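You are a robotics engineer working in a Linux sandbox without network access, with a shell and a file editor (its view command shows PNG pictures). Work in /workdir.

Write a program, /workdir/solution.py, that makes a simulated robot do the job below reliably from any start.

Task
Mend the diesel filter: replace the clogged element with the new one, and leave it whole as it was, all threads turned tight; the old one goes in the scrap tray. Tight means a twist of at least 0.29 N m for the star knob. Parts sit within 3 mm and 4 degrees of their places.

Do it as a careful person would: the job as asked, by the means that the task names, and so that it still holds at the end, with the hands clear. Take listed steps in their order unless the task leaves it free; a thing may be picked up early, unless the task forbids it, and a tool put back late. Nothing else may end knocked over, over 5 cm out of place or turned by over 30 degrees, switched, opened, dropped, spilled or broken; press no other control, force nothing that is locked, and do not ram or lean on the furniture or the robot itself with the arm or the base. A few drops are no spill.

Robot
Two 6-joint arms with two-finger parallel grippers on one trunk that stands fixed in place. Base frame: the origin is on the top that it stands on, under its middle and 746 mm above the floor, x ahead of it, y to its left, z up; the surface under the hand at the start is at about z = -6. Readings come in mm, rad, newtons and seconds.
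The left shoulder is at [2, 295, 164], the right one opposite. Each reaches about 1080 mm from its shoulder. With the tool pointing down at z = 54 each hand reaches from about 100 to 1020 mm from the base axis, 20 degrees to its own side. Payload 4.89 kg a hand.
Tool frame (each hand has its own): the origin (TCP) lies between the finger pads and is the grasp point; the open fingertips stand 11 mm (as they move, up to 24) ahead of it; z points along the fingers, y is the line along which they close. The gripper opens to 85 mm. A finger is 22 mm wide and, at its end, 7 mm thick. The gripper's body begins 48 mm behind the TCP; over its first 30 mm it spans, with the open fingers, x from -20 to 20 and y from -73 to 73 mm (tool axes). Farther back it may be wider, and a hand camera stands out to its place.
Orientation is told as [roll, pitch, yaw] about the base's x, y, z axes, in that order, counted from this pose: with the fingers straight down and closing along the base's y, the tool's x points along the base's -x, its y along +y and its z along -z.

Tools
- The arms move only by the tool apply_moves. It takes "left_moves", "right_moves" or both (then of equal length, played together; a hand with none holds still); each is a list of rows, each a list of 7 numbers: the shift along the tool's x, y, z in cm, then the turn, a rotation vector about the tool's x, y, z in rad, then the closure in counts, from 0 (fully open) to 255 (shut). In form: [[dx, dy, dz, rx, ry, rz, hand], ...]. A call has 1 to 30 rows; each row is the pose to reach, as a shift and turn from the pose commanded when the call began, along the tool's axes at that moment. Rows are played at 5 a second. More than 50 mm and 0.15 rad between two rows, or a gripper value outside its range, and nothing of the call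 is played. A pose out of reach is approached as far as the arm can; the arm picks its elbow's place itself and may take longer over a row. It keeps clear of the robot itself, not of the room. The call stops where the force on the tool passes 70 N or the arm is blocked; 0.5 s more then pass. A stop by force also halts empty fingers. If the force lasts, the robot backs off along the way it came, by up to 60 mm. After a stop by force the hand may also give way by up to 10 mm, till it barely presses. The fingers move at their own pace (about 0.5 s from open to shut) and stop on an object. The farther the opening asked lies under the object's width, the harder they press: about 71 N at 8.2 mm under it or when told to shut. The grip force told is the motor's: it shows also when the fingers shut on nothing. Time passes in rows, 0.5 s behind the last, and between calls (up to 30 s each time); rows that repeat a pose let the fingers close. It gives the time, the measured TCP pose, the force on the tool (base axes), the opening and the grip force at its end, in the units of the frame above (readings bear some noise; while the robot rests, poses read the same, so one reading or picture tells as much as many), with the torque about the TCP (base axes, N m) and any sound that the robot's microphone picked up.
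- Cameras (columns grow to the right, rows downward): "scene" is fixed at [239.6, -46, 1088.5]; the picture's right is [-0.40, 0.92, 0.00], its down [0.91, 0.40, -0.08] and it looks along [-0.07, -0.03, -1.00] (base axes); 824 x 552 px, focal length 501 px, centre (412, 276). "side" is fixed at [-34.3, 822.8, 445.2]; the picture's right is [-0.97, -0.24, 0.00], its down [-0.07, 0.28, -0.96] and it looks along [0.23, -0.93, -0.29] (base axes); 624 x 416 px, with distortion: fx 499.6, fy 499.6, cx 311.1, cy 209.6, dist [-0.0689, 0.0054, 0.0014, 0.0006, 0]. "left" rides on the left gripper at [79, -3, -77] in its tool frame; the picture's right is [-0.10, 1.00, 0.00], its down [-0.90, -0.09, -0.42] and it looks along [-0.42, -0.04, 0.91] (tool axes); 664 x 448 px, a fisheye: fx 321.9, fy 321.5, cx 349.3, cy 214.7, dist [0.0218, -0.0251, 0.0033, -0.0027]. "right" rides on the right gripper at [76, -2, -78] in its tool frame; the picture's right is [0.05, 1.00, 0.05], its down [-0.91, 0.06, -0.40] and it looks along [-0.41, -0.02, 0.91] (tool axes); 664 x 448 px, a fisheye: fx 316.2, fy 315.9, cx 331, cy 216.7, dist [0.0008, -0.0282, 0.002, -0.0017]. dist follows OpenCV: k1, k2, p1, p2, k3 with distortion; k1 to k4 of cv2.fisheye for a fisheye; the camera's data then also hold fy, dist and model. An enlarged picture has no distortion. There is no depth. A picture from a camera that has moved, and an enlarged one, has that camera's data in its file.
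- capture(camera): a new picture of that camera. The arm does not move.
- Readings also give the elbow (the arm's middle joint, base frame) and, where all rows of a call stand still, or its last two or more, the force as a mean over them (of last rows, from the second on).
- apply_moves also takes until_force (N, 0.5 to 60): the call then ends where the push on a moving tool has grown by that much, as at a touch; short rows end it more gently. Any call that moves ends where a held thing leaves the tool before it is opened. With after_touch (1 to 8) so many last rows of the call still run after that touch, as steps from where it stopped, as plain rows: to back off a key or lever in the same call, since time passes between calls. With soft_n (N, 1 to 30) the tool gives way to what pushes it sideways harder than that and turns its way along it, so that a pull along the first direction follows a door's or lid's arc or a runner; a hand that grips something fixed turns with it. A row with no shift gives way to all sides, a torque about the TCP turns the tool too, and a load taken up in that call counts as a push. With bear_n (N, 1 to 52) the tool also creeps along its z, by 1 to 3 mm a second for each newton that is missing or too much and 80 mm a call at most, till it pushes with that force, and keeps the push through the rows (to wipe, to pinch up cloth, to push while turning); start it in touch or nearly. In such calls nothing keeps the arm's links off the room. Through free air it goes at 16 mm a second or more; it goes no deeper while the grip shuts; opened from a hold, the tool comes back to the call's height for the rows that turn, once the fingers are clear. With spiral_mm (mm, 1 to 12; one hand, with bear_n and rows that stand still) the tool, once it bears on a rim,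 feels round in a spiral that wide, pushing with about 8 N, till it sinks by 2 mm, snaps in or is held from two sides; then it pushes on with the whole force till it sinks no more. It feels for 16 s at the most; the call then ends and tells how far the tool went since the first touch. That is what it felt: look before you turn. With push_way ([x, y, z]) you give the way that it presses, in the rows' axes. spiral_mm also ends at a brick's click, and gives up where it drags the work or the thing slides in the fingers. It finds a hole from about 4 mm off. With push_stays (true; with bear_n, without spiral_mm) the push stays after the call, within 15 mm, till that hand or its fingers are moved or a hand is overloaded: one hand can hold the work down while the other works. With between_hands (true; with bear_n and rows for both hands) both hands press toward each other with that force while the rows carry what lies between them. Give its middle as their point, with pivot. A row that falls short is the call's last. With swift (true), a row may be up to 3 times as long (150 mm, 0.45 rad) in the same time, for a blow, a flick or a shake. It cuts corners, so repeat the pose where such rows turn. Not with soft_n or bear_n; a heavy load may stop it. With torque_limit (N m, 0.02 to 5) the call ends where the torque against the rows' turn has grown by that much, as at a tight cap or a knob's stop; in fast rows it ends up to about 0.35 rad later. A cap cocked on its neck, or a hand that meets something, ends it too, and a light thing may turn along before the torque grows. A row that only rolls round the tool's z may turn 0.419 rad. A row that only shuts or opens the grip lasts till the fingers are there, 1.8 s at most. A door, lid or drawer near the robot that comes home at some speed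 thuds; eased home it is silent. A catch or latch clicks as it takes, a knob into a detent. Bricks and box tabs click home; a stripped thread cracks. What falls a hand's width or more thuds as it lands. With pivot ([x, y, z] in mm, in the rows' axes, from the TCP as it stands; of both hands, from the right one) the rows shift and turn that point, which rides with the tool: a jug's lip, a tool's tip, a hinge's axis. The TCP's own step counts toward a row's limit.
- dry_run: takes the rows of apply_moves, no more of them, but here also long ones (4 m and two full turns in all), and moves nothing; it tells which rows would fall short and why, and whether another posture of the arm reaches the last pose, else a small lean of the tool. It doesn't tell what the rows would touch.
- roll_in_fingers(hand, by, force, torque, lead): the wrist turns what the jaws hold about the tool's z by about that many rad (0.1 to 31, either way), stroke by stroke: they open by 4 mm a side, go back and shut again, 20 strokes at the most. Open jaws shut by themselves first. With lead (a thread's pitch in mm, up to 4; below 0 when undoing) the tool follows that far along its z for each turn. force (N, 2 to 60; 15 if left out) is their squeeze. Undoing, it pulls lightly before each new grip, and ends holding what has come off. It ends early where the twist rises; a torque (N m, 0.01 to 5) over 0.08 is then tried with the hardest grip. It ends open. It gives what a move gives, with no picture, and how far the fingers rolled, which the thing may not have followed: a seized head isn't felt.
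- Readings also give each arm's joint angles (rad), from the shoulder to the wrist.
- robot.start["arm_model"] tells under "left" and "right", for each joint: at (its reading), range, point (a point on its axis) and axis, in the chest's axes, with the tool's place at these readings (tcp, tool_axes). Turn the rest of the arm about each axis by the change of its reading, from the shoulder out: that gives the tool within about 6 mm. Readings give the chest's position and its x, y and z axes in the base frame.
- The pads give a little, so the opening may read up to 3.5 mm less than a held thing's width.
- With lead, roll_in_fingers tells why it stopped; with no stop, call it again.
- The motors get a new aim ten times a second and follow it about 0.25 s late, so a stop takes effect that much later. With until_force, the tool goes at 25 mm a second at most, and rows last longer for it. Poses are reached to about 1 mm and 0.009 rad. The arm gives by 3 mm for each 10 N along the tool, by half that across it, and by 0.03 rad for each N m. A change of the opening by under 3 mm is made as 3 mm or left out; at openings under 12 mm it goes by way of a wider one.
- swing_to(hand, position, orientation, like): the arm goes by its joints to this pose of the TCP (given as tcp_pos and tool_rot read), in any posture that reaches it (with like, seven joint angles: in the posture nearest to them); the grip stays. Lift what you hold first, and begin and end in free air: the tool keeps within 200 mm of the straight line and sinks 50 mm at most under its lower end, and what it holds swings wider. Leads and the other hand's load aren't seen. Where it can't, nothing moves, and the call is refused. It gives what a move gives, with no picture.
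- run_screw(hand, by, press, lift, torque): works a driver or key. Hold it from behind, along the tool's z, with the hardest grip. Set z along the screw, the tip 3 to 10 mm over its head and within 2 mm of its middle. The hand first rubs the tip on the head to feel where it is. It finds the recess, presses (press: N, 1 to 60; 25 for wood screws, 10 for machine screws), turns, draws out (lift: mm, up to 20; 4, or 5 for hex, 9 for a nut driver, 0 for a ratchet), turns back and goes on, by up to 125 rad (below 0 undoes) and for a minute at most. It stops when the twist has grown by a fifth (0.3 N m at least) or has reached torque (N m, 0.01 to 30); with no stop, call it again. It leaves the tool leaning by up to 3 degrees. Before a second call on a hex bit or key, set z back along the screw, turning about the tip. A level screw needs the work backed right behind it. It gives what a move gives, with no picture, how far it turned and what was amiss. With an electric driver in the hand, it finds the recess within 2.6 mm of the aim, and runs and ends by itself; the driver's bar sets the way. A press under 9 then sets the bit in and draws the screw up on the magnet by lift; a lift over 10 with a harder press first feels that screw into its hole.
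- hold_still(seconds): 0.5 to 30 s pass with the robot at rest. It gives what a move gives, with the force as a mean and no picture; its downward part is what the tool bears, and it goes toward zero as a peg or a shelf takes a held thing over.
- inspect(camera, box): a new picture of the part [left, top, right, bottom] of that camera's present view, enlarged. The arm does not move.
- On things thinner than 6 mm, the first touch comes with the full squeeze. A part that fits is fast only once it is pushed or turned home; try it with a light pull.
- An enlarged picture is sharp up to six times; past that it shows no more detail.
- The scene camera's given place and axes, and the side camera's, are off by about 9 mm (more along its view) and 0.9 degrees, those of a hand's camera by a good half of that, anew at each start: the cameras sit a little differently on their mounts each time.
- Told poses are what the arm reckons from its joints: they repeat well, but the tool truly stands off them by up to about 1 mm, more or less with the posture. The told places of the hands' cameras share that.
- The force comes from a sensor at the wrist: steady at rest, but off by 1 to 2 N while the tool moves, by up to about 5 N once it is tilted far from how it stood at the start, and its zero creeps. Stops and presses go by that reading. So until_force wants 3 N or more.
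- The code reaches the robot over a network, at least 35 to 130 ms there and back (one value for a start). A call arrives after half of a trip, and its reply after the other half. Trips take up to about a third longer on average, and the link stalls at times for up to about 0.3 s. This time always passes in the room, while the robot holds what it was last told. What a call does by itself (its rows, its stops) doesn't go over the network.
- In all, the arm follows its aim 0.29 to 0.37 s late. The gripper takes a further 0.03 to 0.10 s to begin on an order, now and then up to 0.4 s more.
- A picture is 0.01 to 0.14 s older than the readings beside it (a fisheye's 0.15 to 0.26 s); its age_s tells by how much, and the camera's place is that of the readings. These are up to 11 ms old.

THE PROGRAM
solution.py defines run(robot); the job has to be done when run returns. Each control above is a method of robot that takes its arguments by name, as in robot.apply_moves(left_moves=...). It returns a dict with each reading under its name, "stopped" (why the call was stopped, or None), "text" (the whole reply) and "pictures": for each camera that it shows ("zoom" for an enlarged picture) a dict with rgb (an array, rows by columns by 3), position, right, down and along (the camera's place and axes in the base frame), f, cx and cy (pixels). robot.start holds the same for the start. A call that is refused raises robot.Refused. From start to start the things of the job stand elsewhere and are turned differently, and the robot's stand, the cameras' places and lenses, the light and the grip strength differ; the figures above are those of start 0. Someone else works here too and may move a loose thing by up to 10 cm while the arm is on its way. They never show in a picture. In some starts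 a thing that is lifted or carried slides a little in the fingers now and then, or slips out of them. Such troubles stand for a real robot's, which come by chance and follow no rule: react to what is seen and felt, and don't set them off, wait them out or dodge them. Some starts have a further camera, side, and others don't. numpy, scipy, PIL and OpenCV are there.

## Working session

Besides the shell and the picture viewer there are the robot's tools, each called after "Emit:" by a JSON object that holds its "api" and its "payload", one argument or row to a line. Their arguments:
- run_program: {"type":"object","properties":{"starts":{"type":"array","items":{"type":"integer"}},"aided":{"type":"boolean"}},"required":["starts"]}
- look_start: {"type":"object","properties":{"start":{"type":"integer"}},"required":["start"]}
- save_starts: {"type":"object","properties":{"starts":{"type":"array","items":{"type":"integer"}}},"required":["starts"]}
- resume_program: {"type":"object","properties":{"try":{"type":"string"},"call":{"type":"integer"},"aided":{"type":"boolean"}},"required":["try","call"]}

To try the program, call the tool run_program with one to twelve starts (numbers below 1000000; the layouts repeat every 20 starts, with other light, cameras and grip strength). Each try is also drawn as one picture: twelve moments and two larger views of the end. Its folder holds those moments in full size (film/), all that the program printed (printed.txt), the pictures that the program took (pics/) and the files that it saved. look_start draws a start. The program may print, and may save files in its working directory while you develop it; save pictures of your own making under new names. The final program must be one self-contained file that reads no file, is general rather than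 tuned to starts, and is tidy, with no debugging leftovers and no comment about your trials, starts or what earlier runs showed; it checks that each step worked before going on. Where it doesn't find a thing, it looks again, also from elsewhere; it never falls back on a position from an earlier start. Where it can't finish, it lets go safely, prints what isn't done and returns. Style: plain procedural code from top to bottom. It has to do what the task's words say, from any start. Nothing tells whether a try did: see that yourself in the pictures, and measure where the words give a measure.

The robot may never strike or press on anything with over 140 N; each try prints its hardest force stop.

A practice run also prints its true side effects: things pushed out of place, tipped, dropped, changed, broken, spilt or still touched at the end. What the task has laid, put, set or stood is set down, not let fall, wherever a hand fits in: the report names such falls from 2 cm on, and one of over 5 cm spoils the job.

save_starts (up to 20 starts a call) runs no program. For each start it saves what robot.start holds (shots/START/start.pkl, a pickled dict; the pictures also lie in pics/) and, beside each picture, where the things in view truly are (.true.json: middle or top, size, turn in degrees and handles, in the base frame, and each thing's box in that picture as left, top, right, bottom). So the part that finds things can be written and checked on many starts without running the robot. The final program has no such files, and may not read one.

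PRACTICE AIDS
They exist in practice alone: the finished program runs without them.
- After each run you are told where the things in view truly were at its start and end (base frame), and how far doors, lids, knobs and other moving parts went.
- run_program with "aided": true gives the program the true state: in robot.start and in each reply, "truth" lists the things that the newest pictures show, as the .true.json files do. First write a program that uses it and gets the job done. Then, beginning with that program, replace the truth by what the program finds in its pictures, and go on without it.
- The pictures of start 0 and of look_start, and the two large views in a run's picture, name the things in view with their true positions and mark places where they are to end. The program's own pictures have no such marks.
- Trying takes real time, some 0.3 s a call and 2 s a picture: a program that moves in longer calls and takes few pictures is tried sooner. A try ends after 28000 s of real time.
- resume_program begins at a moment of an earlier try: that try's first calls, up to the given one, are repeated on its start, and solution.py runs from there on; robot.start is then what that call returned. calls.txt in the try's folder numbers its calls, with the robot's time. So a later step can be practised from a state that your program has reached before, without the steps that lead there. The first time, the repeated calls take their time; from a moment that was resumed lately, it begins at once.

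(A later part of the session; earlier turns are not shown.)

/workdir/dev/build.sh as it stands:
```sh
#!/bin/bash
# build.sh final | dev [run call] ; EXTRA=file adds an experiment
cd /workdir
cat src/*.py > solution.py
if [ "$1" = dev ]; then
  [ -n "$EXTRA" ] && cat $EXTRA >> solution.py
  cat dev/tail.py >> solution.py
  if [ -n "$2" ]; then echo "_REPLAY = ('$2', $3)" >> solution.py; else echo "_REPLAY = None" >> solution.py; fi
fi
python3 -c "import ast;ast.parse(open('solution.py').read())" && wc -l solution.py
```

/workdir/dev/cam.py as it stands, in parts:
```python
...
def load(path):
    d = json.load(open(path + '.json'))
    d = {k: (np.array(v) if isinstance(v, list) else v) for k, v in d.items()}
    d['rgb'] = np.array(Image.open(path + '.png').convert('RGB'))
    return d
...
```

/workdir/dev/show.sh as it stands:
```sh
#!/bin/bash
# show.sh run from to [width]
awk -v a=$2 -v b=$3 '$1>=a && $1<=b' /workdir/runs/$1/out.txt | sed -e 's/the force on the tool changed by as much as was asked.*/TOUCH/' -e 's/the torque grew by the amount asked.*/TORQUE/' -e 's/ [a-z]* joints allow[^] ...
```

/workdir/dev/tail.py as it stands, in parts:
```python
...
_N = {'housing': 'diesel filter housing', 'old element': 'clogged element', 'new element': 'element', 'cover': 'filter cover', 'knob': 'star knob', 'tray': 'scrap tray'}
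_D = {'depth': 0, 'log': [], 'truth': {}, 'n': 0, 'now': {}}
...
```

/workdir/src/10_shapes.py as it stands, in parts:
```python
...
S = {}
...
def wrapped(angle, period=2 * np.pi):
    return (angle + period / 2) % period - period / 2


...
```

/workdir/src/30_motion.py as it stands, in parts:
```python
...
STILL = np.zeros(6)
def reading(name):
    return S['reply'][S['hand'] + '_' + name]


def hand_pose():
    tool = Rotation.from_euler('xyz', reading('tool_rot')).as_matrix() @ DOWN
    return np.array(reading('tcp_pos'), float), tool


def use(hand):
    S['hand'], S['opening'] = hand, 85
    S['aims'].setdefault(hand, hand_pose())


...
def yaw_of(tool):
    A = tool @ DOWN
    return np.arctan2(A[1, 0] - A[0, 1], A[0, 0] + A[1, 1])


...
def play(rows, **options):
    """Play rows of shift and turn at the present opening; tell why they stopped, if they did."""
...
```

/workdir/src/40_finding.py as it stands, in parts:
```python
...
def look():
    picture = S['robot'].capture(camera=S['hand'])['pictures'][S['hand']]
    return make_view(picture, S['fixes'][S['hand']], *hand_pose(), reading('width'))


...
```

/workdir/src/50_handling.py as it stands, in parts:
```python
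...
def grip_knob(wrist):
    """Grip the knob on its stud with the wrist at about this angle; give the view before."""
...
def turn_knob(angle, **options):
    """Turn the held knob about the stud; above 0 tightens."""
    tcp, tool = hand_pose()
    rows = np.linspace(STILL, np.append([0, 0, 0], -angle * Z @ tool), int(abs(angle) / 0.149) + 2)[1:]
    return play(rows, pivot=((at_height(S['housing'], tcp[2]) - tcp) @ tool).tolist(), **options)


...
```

Emit:
{"api": "run_program", "payload": {
  "starts": [31,35,36,37,38,39,42,43,47,53,60,61],
  "aided": true
}}

```text
start 31: the program ran to its end; ended at 540 s after 258 calls; force stops 0; side effects: none; picture: runs/012_start31/film.png
truly, at the start (base frame, mm): diesel filter housing middle [376.0, -68.0, 80.0], turned -94.0 degrees; element middle [233.0, -273.0, 40.0], turned -27.0 degrees; filter cover middle [376.0, -68.0, 115.0], turned -94.0 degrees; star knob middle [376.0, -67.0, 157.0], turned 72.0 degrees; scrap top [331.0, 209.0, 0.0], turned -84.0 degrees; leaflet middle [590.0, -52.0, 139.0], turned -95.0 degrees; scrap tray middle [331.0, 209.0, 15.0], turned -84.0 degrees
truly, at the end (base frame, mm): diesel filter housing middle [377.0, -71.0, 80.0], turned -94.0 degrees; element middle [217.0, -294.0, 40.0], turned -14.0 degrees; filter cover middle [377.0, -71.0, 115.0], turned -94.0 degrees; star knob middle [238.0, -254.0, 13.0], turned -103.0 degrees; scrap top [331.0, 209.0, 0.0], turned -84.0 degrees; leaflet middle [590.0, -52.0, 139.0], turned -95.0 degrees
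100 !! lift_off Slipped()
149 !! pick_up Failed('the knob does not stay in place')
185 !! pick_up Failed('the knob does not stay in place')
221 !! pick_up Failed('the knob does not stay in place')
257 !! pick_up Failed('the knob does not stay in place')
Stopped: the knob does not stay in place. Not done: taking off the knob, taking off the cover, scrapping the clogged element, fitting the new element, fitting the cover, fitting the knob, tightening the knob
calls 258 cpu 26

start 35: the program ran to its end; ended at 568 s after 316 calls; force stops 0; side effects: none; picture: runs/012_start35/film.png
truly, at the start (base frame, mm): diesel filter housing middle [300.0, 25.0, 76.0], turned -87.0 degrees; element middle [414.0, -195.0, 37.0], turned 67.0 degrees; filter cover middle [300.0, 25.0, 110.0], turned -87.0 degrees; star knob middle [299.0, 24.0, 152.0], turned -121.0 degrees; scrap top [367.0, 236.0, -2.0], turned -90.0 degrees; leaflet middle [570.0, 69.0, 135.0], turned -88.0 degrees; diesel element carton middle [542.0, 408.0, 48.0], turned 153.0 degrees; scrap tray middle [367.0, 236.0, 11.0], turned -90.0 degrees
truly, at the end (base frame, mm): diesel filter housing middle [286.0, 13.0, 76.0], turned -99.0 degrees; element middle [286.0, 13.0, 71.0], turned -43.0 degrees; filter cover middle [286.0, 13.0, 110.0], turned -100.0 degrees; star knob middle [285.0, 13.0, 151.0], turned 179.0 degrees; clogged element middle [368.0, 235.0, 41.0], turned -7.0 degrees; scrap top [368.0, 236.0, -2.0], turned -90.0 degrees; leaflet middle [570.0, 69.0, 135.0], turned -88.0 degrees; scrap tray middle [368.0, 236.0, 11.0], turned -90.0 degrees; timing gear middle [84.0, 262.0, 7.0], turned -36.0 degrees
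142 !! take Slipped()
The element is replaced and the knob is tight.
calls 316 cpu 20

start 36: the program ran to its end; ended at 550 s after 290 calls; force stops 0; side effects: none; picture: runs/012_start36/film.png
truly, at the start (base frame, mm): diesel filter housing middle [308.0, -144.0, 83.0], turned -116.0 degrees; element middle [255.0, -344.0, 43.0], turned -178.0 degrees; filter cover middle [308.0, -144.0, 119.0], turned -116.0 degrees; star knob middle [307.0, -144.0, 162.0], turned 121.0 degrees; scrap top [316.0, 193.0, 3.0], turned -93.0 degrees; leaflet middle [554.0, -71.0, 134.0], turned -101.0 degrees
truly, at the end (base frame, mm): diesel filter housing middle [304.0, -146.0, 83.0], turned -131.0 degrees; filter cover middle [304.0, -146.0, 119.0], turned -131.0 degrees; star knob middle [304.0, -147.0, 160.0], turned -88.0 degrees; clogged element middle [315.0, 192.0, 47.0], turned 20.0 degrees; scrap top [316.0, 193.0, 3.0], turned -93.0 degrees; leaflet middle [554.0, -71.0, 134.0], turned -101.0 degrees; scrap tray middle [316.0, 193.0, 16.0], turned -93.0 degrees
290 !! tighten Failed('the knob does not come tight on the cover')
Stopped: the knob does not come tight on the cover. Not done: tightening the knob
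calls 290 cpu 19

start 37: the program ran to its end; ended at 592 s after 323 calls; force stops 0; side effects: none; picture: runs/012_start37/film.png
truly, at the start (base frame, mm): diesel filter housing middle [383.0, -94.0, 68.0], turned -74.0 degrees; element middle [227.0, -194.0, 32.0], turned 17.0 degrees; filter cover middle [383.0, -94.0, 100.0], turned -74.0 degrees; star knob middle [383.0, -95.0, 139.0], turned -82.0 degrees; scrap top [290.0, 161.0, -4.0], turned -79.0 degrees; leaflet middle [596.0, -28.0, 126.0], turned -90.0 degrees; diesel element carton middle [507.0, 275.0, 40.0], turned 180.0 degrees; scrap tray middle [290.0, 161.0, 9.0], turned -79.0 degrees
truly, at the end (base frame, mm): diesel filter housing middle [384.0, -103.0, 68.0], turned -75.0 degrees; element middle [385.0, -103.0, 64.0], turned 67.0 degrees; filter cover middle [384.0, -103.0, 100.0], turned -72.0 degrees; star knob middle [385.0, -103.0, 137.0], turned -15.0 degrees; clogged element middle [290.0, 162.0, 36.0], turned 66.0 degrees; scrap top [290.0, 161.0, -4.0], turned -79.0 degrees; leaflet middle [596.0, -28.0, 126.0], turned -90.0 degrees; scrap tray middle [290.0, 161.0, 9.0], turned -79.0 degrees
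132 !! lift_off Slipped()
The element is replaced and the knob is tight.
calls 323 cpu 21

start 38: the program ran to its end; ended at 552 s after 301 calls; force stops 0; side effects: none; picture: runs/012_start38/film.png
truly, at the start (base frame, mm): diesel filter housing middle [353.0, 24.0, 73.0], turned -110.0 degrees; element middle [273.0, -273.0, 36.0], turned 141.0 degrees; filter cover middle [353.0, 24.0, 106.0], turned -110.0 degrees; star knob middle [354.0, 25.0, 146.0], turned 39.0 degrees; scrap top [299.0, 245.0, -1.0], turned -86.0 degrees; leaflet middle [621.0, -15.0, 118.0], turned -82.0 degrees; diesel element carton middle [448.0, 451.0, 44.0], turned -113.0 degrees; scrap tray middle [299.0, 245.0, 12.0], turned -86.0 degrees
truly, at the end (base frame, mm): diesel filter housing middle [351.0, 25.0, 73.0], turned -111.0 degrees; element middle [351.0, 24.0, 69.0], turned -171.0 degrees; filter cover middle [351.0, 24.0, 106.0], turned -111.0 degrees; star knob middle [351.0, 24.0, 144.0], turned -144.0 degrees; clogged element middle [298.0, 245.0, 40.0], turned 9.0 degrees; scrap top [299.0, 245.0, -1.0], turned -86.0 degrees; leaflet middle [621.0, -15.0, 118.0], turned -82.0 degrees; scrap tray middle [299.0, 245.0, 12.0], turned -86.0 degrees
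301 !! tighten Failed('the knob does not come tight on the cover')
Stopped: the knob does not come tight on the cover. Not done: tightening the knob
calls 301 cpu 19

start 39: the program ran to its end; ended at 562 s after 286 calls; force stops 0; side effects: none; picture: runs/012_start39/film.png
truly, at the start (base frame, mm): diesel filter housing middle [226.0, -102.0, 70.0], turned -56.0 degrees; element middle [217.0, -286.0, 33.0], turned -141.0 degrees; filter cover middle [226.0, -102.0, 103.0], turned -56.0 degrees; star knob middle [225.0, -102.0, 144.0], turned 165.0 degrees; scrap top [260.0, 233.0, -4.0], turned -102.0 degrees; leaflet middle [523.0, -1.0, 133.0], turned -81.0 degrees; diesel element carton middle [447.0, 334.0, 46.0], turned -175.0 degrees
truly, at the end (base frame, mm): diesel filter housing middle [225.0, -99.0, 70.0], turned -71.0 degrees; element middle [225.0, -99.0, 66.0], turned -97.0 degrees; filter cover middle [225.0, -98.0, 103.0], turned -72.0 degrees; star knob middle [225.0, -100.0, 142.0], turned -80.0 degrees; clogged element middle [261.0, 233.0, 37.0], turned 80.0 degrees; scrap top [260.0, 233.0, -4.0], turned -102.0 degrees; leaflet middle [523.0, -1.0, 133.0], turned -81.0 degrees; scrap tray middle [260.0, 233.0, 9.0], turned -102.0 degrees
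286 !! tighten Failed('the knob does not come tight on the cover')
Stopped: the knob does not come tight on the cover. Not done: tightening the knob
calls 286 cpu 20

start 42: the program ran to its end; ended at 598 s after 315 calls; force stops 0; side effects: none; picture: runs/012_start42/film.png
truly, at the start (base frame, mm): diesel filter housing middle [440.0, -43.0, 72.0], turned -92.0 degrees; element middle [217.0, -35.0, 36.0], turned 64.0 degrees; filter cover middle [440.0, -43.0, 103.0], turned -92.0 degrees; star knob middle [441.0, -43.0, 142.0], turned 52.0 degrees; scrap top [324.0, 226.0, 0.0], turned -103.0 degrees; leaflet middle [644.0, 50.0, 120.0], turned -91.0 degrees; diesel element carton middle [515.0, 458.0, 46.0], turned -119.0 degrees; terminal spray can middle [791.0, 565.0, 104.0], turned 60.0 degrees; scrap tray middle [324.0, 226.0, 13.0], turned -103.0 degrees
truly, at the end (base frame, mm): diesel filter housing middle [440.0, -41.0, 72.0], turned -92.0 degrees; element middle [440.0, -41.0, 68.0], turned 82.0 degrees; filter cover middle [439.0, -42.0, 103.0], turned -90.0 degrees; star knob middle [439.0, -41.0, 141.0], turned 165.0 degrees; clogged element middle [325.0, 226.0, 40.0], turned 2.0 degrees; scrap top [324.0, 226.0, 0.0], turned -103.0 degrees; leaflet middle [644.0, 50.0, 120.0], turned -91.0 degrees; scrap tray middle [324.0, 226.0, 13.0], turned -103.0 degrees
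315 !! tighten Failed('the knob does not come tight on the cover')
Stopped: the knob does not come tight on the cover. Not done: tightening the knob
calls 315 cpu 21

start 43: the program ran to its end; ended at 673 s after 335 calls; force stops 0; side effects: none; picture: runs/012_start43/film.png
truly, at the start (base frame, mm): diesel filter housing middle [223.0, -72.0, 76.0], turned -161.0 degrees; element middle [250.0, -230.0, 36.0], turned 130.0 degrees; filter cover middle [223.0, -72.0, 111.0], turned -161.0 degrees; star knob middle [222.0, -72.0, 152.0], turned -161.0 degrees; scrap top [242.0, 257.0, -3.0], turned -98.0 degrees; leaflet middle [532.0, 64.0, 129.0], turned -92.0 degrees; diesel element carton middle [436.0, 362.0, 44.0], turned -134.0 degrees
truly, at the end (base frame, mm): diesel filter housing middle [223.0, -73.0, 76.0], turned -162.0 degrees; element middle [223.0, -72.0, 71.0], turned 106.0 degrees; filter cover middle [223.0, -73.0, 111.0], turned -161.0 degrees; star knob middle [223.0, -72.0, 152.0], turned 71.0 degrees; clogged element middle [241.0, 257.0, 41.0], turned -44.0 degrees; scrap top [242.0, 257.0, -3.0], turned -98.0 degrees; leaflet middle [532.0, 64.0, 129.0], turned -92.0 degrees; scrap tray middle [242.0, 257.0, 11.0], turned -98.0 degrees
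The element is replaced and the knob is tight.
calls 335 cpu 23

start 47: the program ran to its end; ended at 588 s after 298 calls; force stops 0; side effects: none; picture: runs/012_start47/film.png
truly, at the start (base frame, mm): diesel filter housing middle [391.0, -148.0, 83.0], turned -79.0 degrees; element middle [247.0, -139.0, 43.0], turned -29.0 degrees; filter cover middle [391.0, -148.0, 119.0], turned -79.0 degrees; star knob middle [391.0, -149.0, 160.0], turned -79.0 degrees; scrap top [338.0, 121.0, 3.0], turned -93.0 degrees; leaflet middle [637.0, -80.0, 142.0], turned -95.0 degrees; diesel element carton middle [633.0, 262.0, 48.0], turned 179.0 degrees; scrap tray middle [338.0, 121.0, 15.0], turned -93.0 degrees
truly, at the end (base frame, mm): diesel filter housing middle [396.0, -159.0, 83.0], turned -80.0 degrees; element middle [396.0, -160.0, 79.0], turned -57.0 degrees; filter cover middle [396.0, -159.0, 119.0], turned -80.0 degrees; star knob middle [397.0, -160.0, 160.0], turned -33.0 degrees; clogged element middle [338.0, 120.0, 47.0], turned 44.0 degrees; scrap top [338.0, 121.0, 3.0], turned -93.0 degrees; leaflet middle [637.0, -80.0, 142.0], turned -95.0 degrees; scrap tray middle [338.0, 121.0, 15.0], turned -93.0 degrees
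The element is replaced and the knob is tight.
calls 298 cpu 20

start 53: the program ran to its end; ended at 596 s after 295 calls; force stops 0; side effects: none; picture: runs/012_start53/film.png
truly, at the start (base frame, mm): diesel filter housing middle [218.0, -34.0, 75.0], turned -107.0 degrees; element middle [219.0, -264.0, 36.0], turned -7.0 degrees; filter cover middle [218.0, -34.0, 110.0], turned -107.0 degrees; star knob middle [219.0, -33.0, 152.0], turned 82.0 degrees; scrap top [245.0, 253.0, -4.0], turned -77.0 degrees; leaflet middle [473.0, 105.0, 126.0], turned -82.0 degrees; diesel element carton middle [483.0, 408.0, 39.0], turned 145.0 degrees; scrap tray middle [245.0, 253.0, 10.0], turned -77.0 degrees
truly, at the end (base frame, mm): diesel filter housing middle [219.0, -36.0, 75.0], turned -107.0 degrees; element middle [218.0, -36.0, 71.0], turned 39.0 degrees; filter cover middle [219.0, -36.0, 110.0], turned -105.0 degrees; star knob middle [218.0, -36.0, 151.0], turned -168.0 degrees; clogged element middle [245.0, 254.0, 40.0], turned 53.0 degrees; scrap top [245.0, 253.0, -4.0], turned -77.0 degrees; leaflet middle [473.0, 105.0, 126.0], turned -82.0 degrees; scrap tray middle [245.0, 253.0, 10.0], turned -77.0 degrees
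The element is replaced and the knob is tight.
calls 295 cpu 20

start 60: the program ran to its end; ended at 583 s after 288 calls; force stops 0; side effects: none; picture: runs/012_start60/film.png
truly, at the start (base frame, mm): diesel filter housing middle [214.0, -53.0, 75.0], turned -177.0 degrees; element middle [91.0, -223.0, 36.0], turned 20.0 degrees; filter cover middle [214.0, -53.0, 109.0], turned -177.0 degrees; star knob middle [213.0, -53.0, 150.0], turned -124.0 degrees; scrap top [251.0, 182.0, -2.0], turned -93.0 degrees; leaflet middle [516.0, -66.0, 122.0], turned -92.0 degrees; diesel element carton middle [542.0, 360.0, 46.0], turned 138.0 degrees; scrap tray middle [251.0, 182.0, 11.0], turned -93.0 degrees
truly, at the end (base frame, mm): diesel filter housing middle [217.0, -49.0, 75.0], turned -180.0 degrees; element middle [217.0, -49.0, 70.0], turned 60.0 degrees; filter cover middle [217.0, -48.0, 109.0], turned -150.0 degrees; star knob middle [218.0, -50.0, 148.0], turned -49.0 degrees; clogged element middle [251.0, 182.0, 40.0], turned -32.0 degrees; scrap top [251.0, 182.0, -2.0], turned -93.0 degrees; leaflet middle [516.0, -66.0, 122.0], turned -92.0 degrees; scrap tray middle [251.0, 182.0, 11.0], turned -93.0 degrees
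The element is replaced and the knob is tight.
calls 288 cpu 21

start 61: the program ran to its end; ended at 627 s after 322 calls; force stops 0; side effects: none; picture: runs/012_start61/film.png
truly, at the start (base frame, mm): diesel filter housing middle [142.0, -109.0, 69.0], turned -101.0 degrees; element middle [-1.0, -276.0, 32.0], turned -147.0 degrees; filter cover middle [142.0, -109.0, 101.0], turned -101.0 degrees; star knob middle [141.0, -109.0, 140.0], turned -168.0 degrees; scrap top [223.0, 211.0, -4.0], turned -110.0 degrees; leaflet middle [436.0, -132.0, 120.0], turned -99.0 degrees; fuse chart middle [791.0, -105.0, 121.0], turned 79.0 degrees
truly, at the end (base frame, mm): diesel filter housing middle [148.0, -112.0, 69.0], turned -116.0 degrees; element middle [148.0, -112.0, 64.0], turned -137.0 degrees; filter cover middle [148.0, -112.0, 101.0], turned -118.0 degrees; star knob middle [148.0, -111.0, 139.0], turned 142.0 degrees; clogged element middle [224.0, 212.0, 36.0], turned 28.0 degrees; scrap top [223.0, 211.0, -4.0], turned -110.0 degrees; leaflet middle [436.0, -132.0, 120.0], turned -99.0 degrees; scrap tray middle [223.0, 211.0, 9.0], turned -110.0 degrees
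322 !! tighten Failed('the knob does not come tight on the cover')
Stopped: the knob does not come tight on the cover. Not done: tightening the knob
calls 322 cpu 20
```

```bash
cd /workdir; dev/show.sh 012_start36 258 290 150; for s in 38 39 42 61 35; do echo "== $s"; tail -42 runs/012_start$s/out.txt | grep -o "Tz [-0-9.]*\|TORQUE\|torque grew\|gap.*" | tr '\n' ' ' | sed 's/Tz //g'; echo; done
```

```text
258 516 . 1 [309.7,-145.7,178.1] [0.0,-0.005,0.555] F [-0.1,0.4,-0.1] Tz 0.0 w 64.4 0.1 
258 518 > grip_knob 0.0
259 518 . 4 [309.8,-145.8,179.2] [0.0,0.002,-0.937] F [0.0,0.4,-1.1] Tz 0.0 w 64.4 0.1 
260 519 = search [0.87]
260 519 = see_knob_on_stud gap -0.4 true 148.0 plate -114.0 knob -53.0
260 519 = see_filter ['new element','cover','knob'] True [ 309.68 -144.81 -1.22] err [ 0.68 0.19 -0.22]
260 519 = see_knob_on_stud gap -0.4 true 148.0 plate -114.0 knob -53.0
261 519 . 3 [309.7,-146.0,178.2] [0.0,0.002,-0.789] F [0.7,0.0,-0.3] Tz 0.02 w 64.4 0.1 
262 521 . 1 [309.0,-145.7,178.7] [0.0,0.0,-0.787] F [-1.2,-4.2,-0.3] Tz 0.01 w 41.1 89.7 
263 522 . 4 {'bear_n': 30.0} [310.6,-146.9,178.6] [-0.004,-0.007,-0.787] F [-5.3,-1.2,32.3] Tz -0.16 w 41.1 89.9 
264 524 . 1 {'bear_n': 30.0} [310.3,-147.8,178.4] [-0.005,-0.009,-0.829] F [-4.7,-2.9,31.4] Tz -0.15 w 41.1 89.6 
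265 525 . 1 {'bear_n': 30.0} [310.6,-147.8,178.1] [-0.007,-0.011,-0.864] F [-3.4,-4.4,33.2] Tz -0.03 w 40.7 89.6 
266 526 . 1 {'bear_n': 30.0} [310.2,-147.9,177.8] [-0.005,-0.012,-0.907] F [-3.9,-3.2,29.1] Tz -0.13 w 40.7 89.8 
267 526 . 1 {'bear_n': 30.0} [309.8,-147.4,177.4] [-0.002,-0.012,-0.943] F [-0.3,-1.0,28.9] Tz 0.38 w 40.7 89.5 
268 527 . 1 {'bear_n': 30.0} [310.5,-147.3,177.3] [-0.002,-0.012,-0.948] F [2.1,2.1,30.4] Tz -0.11 w 40.7 89.8 
269 528 . 1 {'bear_n': 30.0} [310.5,-147.3,177.0] [-0.002,-0.011,-0.948] F [0.6,1.3,30.1] Tz -0.08 w 40.7 89.6 
270 529 . 1 {'bear_n': 30.0} [310.0,-147.6,176.8] [-0.002,-0.011,-0.983] F [1.6,2.9,33.1] Tz 0.01 w 40.7 90.0 
271 530 . 1 {'bear_n': 30.0} [310.1,-147.6,176.5] [-0.004,-0.011,-1.021] F [-2.2,-0.2,29.0] Tz 0.49 w 40.7 89.6 
272 531 . 1 {'bear_n': 30.0} [310.1,-147.7,176.5] [-0.003,-0.012,-1.026] F [2.4,0.4,30.1] Tz -0.3 w 40.7 89.7 
273 532 . 1 {'bear_n': 30.0} [310.1,-147.7,176.5] [-0.003,-0.014,-1.026] F [-3.3,-2.4,27.6] Tz 0.29 w 40.7 90.0 
274 533 . 1 {'bear_n': 30.0} [309.9,-147.3,176.4] [-0.003,-0.012,-1.059] F [-4.8,-0.4,33.8] Tz 0.3 w 40.7 89.7 
275 534 . 1 {'bear_n': 30.0} [309.4,-147.7,176.4] [-0.004,-0.011,-1.098] F [2.7,2.6,32.8] Tz 0.09 w 40.7 89.5 
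276 534 . 1 {'bear_n': 30.0} [309.6,-147.3,176.4] [-0.004,-0.012,-1.133] F [-1.9,-0.6,27.0] Tz 0.59 w 40.7 89.4 
277 535 . 1 {'bear_n': 30.0} [309.2,-147.4,176.3] [-0.005,-0.01,-1.142] F [2.5,2.2,33.9] Tz -0.09 w 40.7 89.9 
278 536 . 1 {'bear_n': 30.0} [309.1,-147.6,176.2] [-0.005,-0.012,-1.143] F [2.8,-0.6,27.2] Tz 0.09 w 40.7 89.4 
279 537 . 1 {'bear_n': 30.0} [309.4,-147.1,176.0] [-0.005,-0.009,-1.18] F [3.0,1.2,32.4] Tz 0.12 w 40.7 89.8 
280 538 . 1 {'bear_n': 30.0} [308.9,-147.1,175.9] [-0.007,-0.005,-1.218] F [2.8,2.6,32.0] Tz 0.15 w 40.7 89.7 
281 539 . 1 {'bear_n': 30.0} [309.3,-146.7,175.8] [-0.009,-0.005,-1.257] F [-3.9,3.0,29.0] Tz 0.41 w 40.7 89.3 
282 540 . 1 {'bear_n': 30.0} [309.0,-146.8,175.6] [-0.009,-0.007,-1.263] F [3.1,1.2,31.9] Tz -0.11 w 40.7 89.5 
283 541 . 1 {'bear_n': 30.0} [309.6,-147.2,175.5] [-0.009,-0.007,-1.265] F [-2.0,-0.1,25.0] Tz 0.38 w 40.7 89.8 
284 542 . 1 {'bear_n': 30.0} [309.2,-147.3,175.3] [-0.007,-0.007,-1.297] F [-5.1,3.8,28.1] Tz 0.24 w 40.7 90.3 
285 542 . 1 {'bear_n': 30.0} [309.0,-147.2,175.1] [-0.007,-0.009,-1.337] F [3.0,0.7,32.6] Tz 0.15 w 40.7 89.0 
286 543 . 5 {'bear_n': 1} [307.5,-145.7,175.0] [-0.007,-0.009,-1.348] F [-1.2,4.0,1.0] Tz -0.23 w 40.7 90.1 
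287 545 . 1 [307.4,-145.6,174.9] [-0.007,-0.01,-1.351] F [0.2,0.4,0.0] Tz 0.0 w 64.0 0.1 
287 547 > find_filter
288 547 . 4 [307.6,-145.5,220.6] [-0.012,-0.004,-1.351] F [0.0,-0.3,-0.5] Tz -0.01 w 64.0 0.0 
289 548 . 5 [339.7,-184.9,230.6] [0.005,0.009,-0.935] F [0.0,0.8,-0.5] Tz -0.02 w 64.0 0.0 
290 550 = search [0.86]
290 550 = see_knob_on_stud gap -1.3 true 148.0 plate -131.0 knob -88.0
290 550 = see_filter ['new element','cover','knob'] True [ 304.06 -145.24 -1.22] err [ 0.06 0.76 -0.22]
290 550 = see_knob_on_stud gap -1.3 true 148.0 plate -131.0 knob -88.0
290 550 !! tighten Failed('the knob does not come tight on the cover')
290 550 > stand_clear
== 38
gap -0.1 true 133.0 plate -110.0 knob -131.0 0.0 0.56 -0.11 0.75 0.87 0.95 0.27 0.73 0.94 0.54 0.3 0.95 0.6 0.42 1.03 0.78 0.69 0.95 0.76 0.58 0.91 0.74 0.65 0.89 0.82 0.83 0.75 0.69 0.71 0.56 0.0 -0.02 0.01 gap 0.7 true 133.0 plate -111.0 knob -144.0 gap 0.7 true 133.0 plate -111.0 knob -144.0 
== 39
0.02 0.02 torque grew 0.01 0.01 0.0 gap -0.1 true 131.0 plate -70.0 knob -48.0 gap -0.1 true 131.0 plate -70.0 knob -48.0 0.0 -0.01 -0.02 0.03 0.03 0.03 0.03 0.03 0.04 0.05 -0.02 0.03 0.14 0.2 0.29 0.36 0.26 0.15 0.39 0.27 0.27 -0.01 -0.01 -0.01 0.0 gap 0.9 true 131.0 plate -71.0 knob -80.0 gap 0.9 true 131.0 plate -71.0 knob -80.0 
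== 42
0.06 0.27 0.32 0.38 0.43 0.32 0.28 0.49 0.37 0.3 0.47 0.35 0.3 0.5 0.4 0.33 0.5 0.45 0.23 0.5 0.38 0.31 0.45 0.29 0.27 0.45 0.3 0.32 0.39 0.36 0.28 -0.11 0.01 0.0 0.01 gap 0.7 true 129.0 plate -92.0 knob 165.0 gap 0.7 true 129.0 plate -92.0 knob 165.0 
== 61
0.03 0.15 -0.1 0.01 0.23 -0.05 0.37 -0.1 0.14 0.42 0.64 0.25 0.45 0.52 0.23 -0.01 0.76 0.56 0.53 0.61 0.18 0.1 0.52 0.38 0.46 0.52 0.39 0.29 0.54 0.29 0.24 0.06 0.02 0.01 0.02 gap -0.8 true 128.0 plate -116.0 knob 142.0 gap -0.8 true 128.0 plate -116.0 knob 142.0 
== 35
0.33 0.44 0.4 -0.23 -0.01 0.58 0.17 0.18 0.51 -0.17 0.18 0.46 0.12 0.37 0.69 0.17 0.3 0.65 0.33 -0.28 0.31 0.18 0.19 0.66 0.12 0.24 0.68 -0.09 0.17 0.72 0.58 0.54 -0.26 0.01 0.0 -0.01 gap -1.5 true 139.0 plate -99.0 knob 179.0 gap -1.5 true 139.0 plate -99.0 knob 179.0 
```

```bash
cd /workdir && dev/show.sh 012_start31 99 126 175 | grep -v "> find"
```

```text
 99 199 . 6 {'uf': 4} [376.9,-71.1,189.0] [0.0,0.007,1.518] F [-0.1,0.4,-1.3] Tz -0.01 w 41.2 69.4 
 99 201 > lift_off
100 201 . 2 {'uf': 10} [376.6,-70.9,224.9] [0.0,0.007,1.518] F [0.1,-0.1,0.3] Tz -0.01 w 0.0 17.5 heard: thud | row 2: the held thing left the tool; the commanded pose is now 
100 203 !! lift_off Slipped()
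101 203 . 1 [376.6,-70.9,224.8] [0.0,0.007,1.518] F [0.0,0.0,-0.1] Tz -0.01 w 64.0 0.0 
103 205 . 19 [413.0,-107.1,227.5] [-0.002,0.002,-0.761] F [0.4,0.1,-0.3] Tz 0.01 w 64.0 0.0 
104 210 = search [0.87]
104 210 = see_knob_on_stud None true -12.0 plate -94.0 knob -103.0
104 210 = search [0.84]
104 210 = see_filter ['old element','cover'] True [377.42 -71.78 -4.82] err [ 0.42 -0.78 -0.82]
104 210 > take knob
104 210 > pick_up knob
105 210 . 8 [376.7,-70.8,217.3] [-0.002,-0.002,-1.566] F [0.3,0.1,0.5] Tz 0.0 w 64.0 0.0 
106 212 = search []
106 212 = see_loose knob False {'name': 'star knob','centre': [238.0,-254.0,13.0],'size': [40.0,42.0,25.0],'yaw': -103.0,'tilt': 42,'foot_top_z': [-12.0,38.0]}
107 212 . 11 [309.7,170.7,370.0] [-0.002,0.0,-0.389] F [0.7,0.1,-0.1] Tz 0.0 w 64.0 0.1 
108 215 = search [0.41,0.41,0.39,0.37,0.37,0.3,0.3,0.29]
108 215 = see_loose knob False {'name': 'star knob','centre': [238.0,-254.0,13.0],'size': [40.0,42.0,25.0],'yaw': -103.0,'tilt': 42,'foot_top_z': [-12.0,38.0]}
109 215 . 8 [299.4,-50.4,369.7] [0.0,0.003,-0.84] F [0.0,1.2,-1.0] Tz 0.0 w 64.0 0.0 
110 218 = search [0.55,0.53,0.53,0.52,0.4,0.38,0.36,0.35]
110 218 = see_loose knob False {'name': 'star knob','centre': [238.0,-254.0,13.0],'size': [40.0,42.0,25.0],'yaw': -103.0,'tilt': 42,'foot_top_z': [-12.0,38.0]}
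111 218 . 6 [259.8,-229.5,370.0] [0.0,0.0,-1.066] F [0.2,0.9,-0.6] Tz -0.01 w 64.0 0.1 
112 221 = search [0.58,0.56,0.56,0.56,0.54,0.54,0.37,0.26]
112 221 = see_loose knob False {'name': 'star knob','centre': [238.0,-254.0,13.0],'size': [40.0,42.0,25.0],'yaw': -103.0,'tilt': 42,'foot_top_z': [-12.0,38.0]}
113 221 . 10 [390.0,-160.0,370.4] [-0.002,0.001,0.049] F [-0.4,-0.5,0.1] Tz 0.0 w 64.0 0.0 
114 224 = search [0.59,0.59,0.58,0.43,0.43,0.38,0.38,0.32]
114 224 = see_loose knob False {'name': 'star knob','centre': [238.0,-254.0,13.0],'size': [40.0,42.0,25.0],'yaw': -103.0,'tilt': 42,'foot_top_z': [-12.0,38.0]}
115 224 . 15 [200.1,-150.0,369.7] [0.005,0.002,-1.7] F [0.5,0.2,-0.5] Tz 0.01 w 64.0 0.0 
116 229 = search [0.62,0.62,0.62,0.35,0.31,0.29,0.28,0.27]
116 229 = see_loose knob True [ 243.09 -248.59 -4.83] [0. 0. 1.] err [5.09 5.41 7.17]
117 229 . 6 [242.6,-248.5,216.9] [0.002,-0.002,-1.52] F [-0.1,0.2,0.6] Tz 0.02 w 64.0 0.1 
118 231 . 5 {'uf': 8} [242.6,-248.5,61.3] [0.002,-0.002,-1.52] F [1.0,0.6,0.0] Tz 0.02 w 64.0 0.1 
119 238 = search [0.45,0.36,0.35,0.3,0.29,0.28,0.27,0.24]
119 238 = see_loose knob False {'name': 'star knob','centre': [238.0,-254.0,13.0],'size': [40.0,42.0,25.0],'yaw': -103.0,'tilt': 42,'foot_top_z': [-12.0,38.0]}
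120 238 . 9 [242.4,-248.6,217.3] [0.002,-0.002,-1.52] F [0.6,-0.1,-1.1] Tz 0.0 w 64.0 0.1 
121 242 . 3 [243.7,-248.9,217.3] [0.002,-0.002,-1.709] F [0.2,0.5,0.1] Tz 0.01 w 64.0 0.0 
122 243 = search [0.65,0.64,0.64,0.64,0.46,0.41,0.37,0.35]
122 243 = see_loose knob True [ 243.19 -247.41 -4.89] [0. 0. 1.] err [5.19 6.59 7.11]
123 243 . 2 [242.8,-247.4,217.1] [0.002,-0.002,-1.644] F [0.3,-0.1,-0.5] Tz 0.01 w 64.0 0.0 
124 244 . 5 {'uf': 8} [242.3,-247.2,61.3] [0.002,-0.002,-1.644] F [0.4,0.7,-0.3] Tz 0.02 w 64.0 0.0 
125 252 = search [0.48,0.37,0.3,0.27,0.26,0.25,0.25,0.23]
125 252 = see_loose knob False {'name': 'star knob','centre': [238.0,-254.0,13.0],'size': [40.0,42.0,25.0],'yaw': -103.0,'tilt': 42,'foot_top_z': [-12.0,38.0]}
126 252 . 9 [242.0,-247.0,217.5] [0.002,-0.002,-1.644] F [0.4,0.3,-0.3] Tz 0.0 w 64.0 0.2 
```

```bash
cd /workdir && grep -n "see_knob_on_stud\|bear_n.*torque\|bear_n': [1-9][0-9]" runs/012_start39/out.txt | awk -F: '{print $2 $3 $4 $5}' | awk '$1>=205 && $1<=262' | sed 's/  */ /g; s/stopped in//' | cut -c1-170 | uniq; cat > dev/resume.py <<'E'


def _resume(robot, run, n):
    """state as of the last capture up to call n, with the present readings"""
    log = pickle.load(open(f'/workdir/runs/{run}/log.pkl', 'rb'))
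    e = [e for e in log if e['kind'] == 'capture' and e['n'] <= n][-1]
    S.update(e['S']); S.update(robot=robot, reply=robot.start, room=np.load(f'/workdir/runs/{run}/room.npy'))
    S['aims'] = {}; use('right'); use('left'); S['opening'] = e['S']['opening']
def _yaws():
    look(); a, b = (_D['now'][_N[k]]['yaw'] for k in ('housing', 'knob'))
    return 'plate %d rel %d' % (a, wrapped(b - a, 360))
E
cat > dev/x.py <<'E'
def run(robot):
    _resume(robot, '012_start36', 260)
    grip_knob(0.0)
    print(_yaws())
    def steps(n, a, **o):
        for k in range(n):
            turn_knob(a, **o); t = [reading('wrist_torque')[2]]
            for _ in range(3):
                play([STILL], **o); t.append(reading('wrist_torque')[2])
            if not o:
                S['reply'] = robot.hold_still(seconds=1); t.append(reading('wrist_torque')[2])
            print('%.0f' % np.degrees(yaw_of(hand_pose()[1])), t, reading('force'), reading('width'), _yaws())
    steps(8, 0.05)
    print('back'); steps(10, -0.05)
E
cat dev/resume.py dev/x.py > dev/xx.py; EXTRA=dev/xx.py dev/build.sh dev
```

```text
208 417 . 30 {'bear_n' 8, 'torque_limit' 0.15} [221.8, -99.2, 161.6] [0.0, 0.003, 3.009] F [-1.3, -1.2, 6.5] Tz 0.04 w 38.4 59.7 
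212 430 = see_knob_on_stud gap 3.2 true 135.0 plate -56.0 knob -145.0
216 435 . 30 {'bear_n' 8, 'torque_limit' 0.15} [223.7, -99.8, 160.8] [0.002, 0.0, 3.105] F [-4.3, -1.6, 9.0] Tz 0.03 w 38.4 59.6 
220 448 = see_knob_on_stud gap 2.6 true 134.0 plate -56.0 knob -36.0
224 453 . 30 {'bear_n' 8, 'torque_limit' 0.15} [224.8, -99.9, 160.9] [0.004, 0.0, -3.088] F [-0.6, -1.3, 8.3] Tz 0.02 w 38.4 58.6 
228 466 = see_knob_on_stud gap 1.8 true 133.0 plate -56.0 knob 72.0
231 470 . 4 {'bear_n' 30.0} [225.1, -98.6, 160.6] [0.0, -0.003, 1.4] F [-6.5, 6.9, 28.9] Tz 0.01 w 38.4 59.6 
232 471 . 30 {'bear_n' 30.0, 'torque_limit' 0.15} [225.3, -99.9, 159.6] [0.0, -0.003, -2.993] F [-6.3, 2.8, 29.0] Tz 0.05 w 38.4 60.1 
236 484 = see_knob_on_stud gap 0.6 true 133.0 plate -56.0 knob 180.0
239 488 . 4 {'bear_n' 30.0} [226.2, -98.5, 160.1] [-0.002, 0.0, 1.042] F [-3.3, 7.6, 31.3] Tz 0.02 w 38.4 59.1 
240 490 . 30 {'bear_n' 30.0, 'torque_limit' 0.15} [224.5, -98.4, 159.1] [0.0, -0.005, 2.929] F [-3.1, 8.3, 31.1] Tz 0.04 w 38.4 59.1 
244 503 = see_knob_on_stud gap -0.0 true 132.0 plate -56.0 knob -72.0
247 506 . 4 {'bear_n' 30.0} [226.0, -99.0, 160.2] [0.0, 0.0, 1.126] F [-0.9, 7.9, 30.7] Tz 0.02 w 38.4 60.2 
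248 508 . 30 {'bear_n' 30.0, 'torque_limit' 0.15} [225.2, -98.4, 159.1] [0.001, -0.003, 3.011] F [-2.5, 7.8, 30.3] Tz 0.05 w 38.4 59.1 
252 521 = see_knob_on_stud gap -1.0 true 131.0 plate -56.0 knob 36.0
255 523 . 4 {'bear_n' 30.0} [225.6, -98.7, 158.9] [0.0, -0.002, 1.208] F [0.2, 7.6, 30.6] Tz 0.02 w 38.4 59.8 
256 525 . 30 {'bear_n' 30.0, 'torque_limit' 0.15} [226.2, -100.0, 154.2] [0.007, -0.01, -0.47] F [3.7, -1.3, -1.5] Tz 0.02 w 38.4 59.6  row 14 (left hand) the torque grew
260 532 = see_knob_on_stud gap -0.1 true 131.0 plate -70.0 knob -48.0
1295 solution.py
```

Emit:
{"api": "resume_program", "payload": {
  "try": "012_start36",
  "call": 260,
  "aided": true
}}

```text
start 36: the program ran to its end; ended at 620 s after 113 calls; force stops 0; side effects: df knob is still touched; df knob was turned back after it was tightened; picture: runs/013_start36/film.png
truly, at the start (base frame, mm): diesel filter housing middle [308.0, -144.0, 83.0], turned -116.0 degrees; element middle [255.0, -344.0, 43.0], turned -178.0 degrees; filter cover middle [308.0, -144.0, 119.0], turned -116.0 degrees; star knob middle [307.0, -144.0, 162.0], turned 121.0 degrees; scrap top [316.0, 193.0, 3.0], turned -93.0 degrees; leaflet middle [554.0, -71.0, 134.0], turned -101.0 degrees
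truly, at the end (base frame, mm): diesel filter housing middle [308.0, -146.0, 83.0], turned -129.0 degrees; filter cover middle [308.0, -146.0, 119.0], turned -129.0 degrees; star knob middle [309.0, -147.0, 160.0], turned -52.0 degrees; clogged element middle [315.0, 192.0, 47.0], turned 20.0 degrees; scrap top [316.0, 193.0, 3.0], turned -93.0 degrees; leaflet middle [554.0, -71.0, 134.0], turned -101.0 degrees; scrap tray middle [316.0, 193.0, 16.0], turned -93.0 degrees
plate -114 rel 60
-48 [0.12, 0.13, 0.17, 0.14, 0.06] [-3.9, -2.3, 0.9] 41.1 plate -116 rel 60
-51 [-0.08, -0.05, -0.02, -0.07, 0.03] [-3.4, -2.0, 2.3] 40.7 plate -119 rel 59
-54 [-0.05, -0.09, 0.02, 0.02, 0.07] [2.7, 0.4, -5.1] 40.7 plate -120 rel 57
-56 [0.08, 0.15, 0.01, 0.14, 0.17] [-6.1, -0.9, 4.3] 40.7 plate -121 rel 55
-59 [0.31, 0.27, 0.04, -0.14, 0.37] [-4.1, -2.5, 0.4] 40.7 plate -122 rel 52
-63 [0.18, -0.06, -0.04, 0.1, -0.09] [-7.3, -2.1, -2.1] 40.7 plate -126 rel 52
-65 [-0.12, 0.04, -0.04, -0.11, -0.13] [-8.0, -0.5, -0.3] 40.3 plate -130 rel 53
-68 [0.0, 0.16, -0.19, -0.02, -0.12] [6.0, 0.4, -0.8] 40.3 plate -134 rel 54
back
-65 [0.18, -0.03, -0.08, 0.15, -0.13] [3.5, -4.0, -10.2] 40.3 plate -133 rel 56
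-63 [-0.1, -0.08, 0.32, 0.15, 0.02] [-0.6, -0.5, -9.9] 40.3 plate -131 rel 57
-60 [0.02, -0.07, 0.22, -0.17, 0.24] [-6.5, 2.2, -0.3] 40.3 plate -131 rel 60
-57 [-0.08, 0.12, -0.13, -0.09, -0.17] [-3.7, 1.9, -4.2] 40.3 plate -134 rel 65
-54 [-0.13, 0.02, 0.11, 0.11, 0.12] [4.2, -2.0, -10.6] 40.3 plate -132 rel 66
-51 [0.03, 0.03, -0.06, 0.03, 0.0] [1.3, -0.2, -3.3] 40.3 plate -130 rel 66
-48 [-0.04, -0.03, 0.02, -0.01, 0.03] [1.2, 1.2, -3.9] 40.3 plate -129 rel 69
-45 [-0.01, -0.01, 0.04, 0.04, 0.04] [0.4, 0.7, -3.2] 40.3 plate -129 rel 71
-43 [-0.01, 0.03, 0.04, 0.04, 0.04] [0.3, 0.9, -4.0] 40.3 plate -129 rel 74
-40 [-0.04, -0.03, -0.03, -0.04, -0.03] [0.5, 0.9, -3.4] 40.3 plate -129 rel 77
calls 113 cpu 2
```

```bash
cd /workdir && cat > dev/tight.py <<'E'
import pickle,sys,glob,numpy as np
w=lambda a:int((a+180)%360-180)
for run in sorted(glob.glob('runs/'+sys.argv[1])):
    log=[e for e in pickle.load(open(run+'/log.pkl','rb')) if 'tighten' in e['label']]
    c=[i for i,e in enumerate(log) if e['kind']=='capture']
    if len(c)<3: continue
    y=[(log[i]['truth']['diesel filter housing']['yaw'],log[i]['truth']['star knob']['yaw']) for i in c[-3:]]
    st=[e['reply'] for e in log[c[-3]+1:c[-2]]]; ti=[e['reply'] for e in log[c[-2]+1:c[-1]]]
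    print(run[5:].replace('start',''),'grip %.0f'%st[1]['left_grip_force'],'| stroke hand %d dz %.1f Tz %.2f plate %d knob %d'%(-np.degrees((st[2]['left_tool_rot'][2]-st[3]['left_tool_rot'][2])%(2*np.pi)),st[3]['left_tcp_pos'][2]-st[2]['left_tcp_pos'][2],st[3]['left_wrist_torque'][2],w(y[1][0]-y[0][0]),-((y[0][1]-y[1][1])%360)),
      '| steps hand %d dz %.1f plate %d knob %d'%(w(np.degrees(ti[-4]['left_tool_rot'][2]-ti[1]['left_tool_rot'][2])),ti[-4]['left_tcp_pos'][2]-ti[1]['left_tcp_pos'][2],w(y[2][0]-y[1][0]),w(y[2][1]-y[1][1])),' '.join('%.0f'%(100*r['left_wrist_torque'][2]) for r in ti[2:-4][:12]))
E
python3 dev/tight.py '01[012]*'
```

```text
010_0 grip 70 | stroke hand -41 dz -0.1 Tz -0.21 plate 0 knob -41 | steps hand -4 dz -0.7 plate 0 knob -5 23 32 5 25 40 39 17
010_4 grip 64 | stroke hand -81 dz -0.6 Tz -0.20 plate 0 knob -81 | steps hand -11 dz -1.0 plate 0 knob -12 12 29 19 23 35 36 15 42 27 17 48 24
010_5 grip 38 | stroke hand -88 dz -1.9 Tz -0.22 plate 0 knob -90 | steps hand -31 dz -11.5 plate -1 knob -10 17 29 36 32 27 43 33 25 46 33 24 36
010_8 grip 36 | stroke hand -83 dz -0.5 Tz -0.12 plate 0 knob -83 | steps hand -13 dz -0.6 plate -2 knob -14 10 26 39 33 22 35 34 23 49 38 12 56
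011_21 grip 89 | stroke hand -152 dz -0.5 Tz -0.20 plate 0 knob -152 | steps hand -9 dz -1.3 plate 0 knob -11 19 27 26 18 34 22 -22 22 43 47 -12
011_26 grip 67 | stroke hand -245 dz -1.0 Tz -0.09 plate -1 knob -245 | steps hand -16 dz -2.3 plate 0 knob -17 -9 22 27 -14 30 -12 -7 22 17 1 40 -5
011_29 grip 47 | stroke hand -140 dz -0.7 Tz -0.16 plate 0 knob -140 | steps hand -15 dz -0.9 plate -1 knob -16 9 28 24 40 51 46 46 54 46 10 46 29
011_30 grip 64 | stroke hand -161 dz -0.4 Tz -0.09 plate 2 knob -161 | steps hand -18 dz -3.0 plate -1 knob -20 -12 10 13 3 -10 26 53 15 1 65 5 60
011_32 grip 66 | stroke hand -211 dz -0.7 Tz -0.11 plate 1 knob -212 | steps hand -23 dz -2.5 plate -1 knob -23 -4 33 36 29 47 56 14 39 55 9 56 56
011_33 grip 61 | stroke hand -250 dz -1.0 Tz -0.05 plate -1 knob -251 | steps hand -25 dz -2.9 plate -3 knob -27 -16 11 25 -6 19 44 21 29 18 68 27 12
011_34 grip 0 | stroke hand 0 dz 1.0 Tz 0.01 plate 0 knob -42 | steps hand -11 dz -0.7 plate 0 knob -11 1 24 30 15 33 19 3 42 10 19 46 16
012_35 grip 98 | stroke hand -149 dz -0.5 Tz 0.03 plate 3 knob -148 | steps hand -27 dz -1.0 plate -15 knob -28 16 37 27 -29 36 33 44 40 -23 -1 58 17
012_36 grip 90 | stroke hand -44 dz -0.2 Tz 0.02 plate 2 knob -44 | steps hand -32 dz -3.7 plate -17 knob -35 -16 -15 -3 -13 38 -11 -8 1 49 -30 29 30
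012_37 grip 61 | stroke hand -19 dz -0.1 Tz -0.03 plate 0 knob -20 | steps hand -20 dz -1.1 plate -1 knob -20 18 33 38 42 38 49 51 22 58 48 39 50
012_38 grip 45 | stroke hand -192 dz -1.4 Tz -0.11 plate 0 knob -206 | steps hand -32 dz -3.8 plate -1 knob -13 -11 75 87 95 27 73 94 54 30 95 60 42
012_39 grip 60 | stroke hand -96 dz -4.7 Tz 0.02 plate -14 knob -84 | steps hand -31 dz -0.7 plate -1 knob -32 -2 3 3 3 3 3 4 5 -2 3 14 20
012_42 grip 32 | stroke hand -236 dz -1.1 Tz -0.17 plate 0 knob -237 | steps hand -31 dz -3.9 plate 0 knob -14 6 27 32 38 43 32 28 49 37 30 47 35
012_43 grip 39 | stroke hand -166 dz -0.7 Tz -0.21 plate 0 knob -166 | steps hand -13 dz -1.0 plate -1 knob -14 -13 31 33 29 17 33 56 62 -16
012_47 grip 41 | stroke hand -181 dz -2.7 Tz -0.16 plate 0 knob -185 | steps hand -31 dz -10.5 plate -1 knob -10 9 35 40 46 48 40 32 49 41 34 30 35
012_53 grip 33 | stroke hand -248 dz -0.9 Tz -0.21 plate 0 knob -249 | steps hand -6 dz -0.5 plate 0 knob -7 18 26 33 29 43 8 30 46 39 47
012_60 grip 43 | stroke hand -49 dz 0.0 Tz -0.14 plate 1 knob -49 | steps hand -11 dz -1.1 plate -1 knob -11 2 35 43 24 -17 33 50 49 47 55 53 14
012_61 grip 90 | stroke hand -139 dz -0.5 Tz 0.03 plate 1 knob -139 | steps hand -32 dz -2.1 plate -15 knob -34 -10 1 23 -5 37 -10 14 42 64 25 45 52
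```

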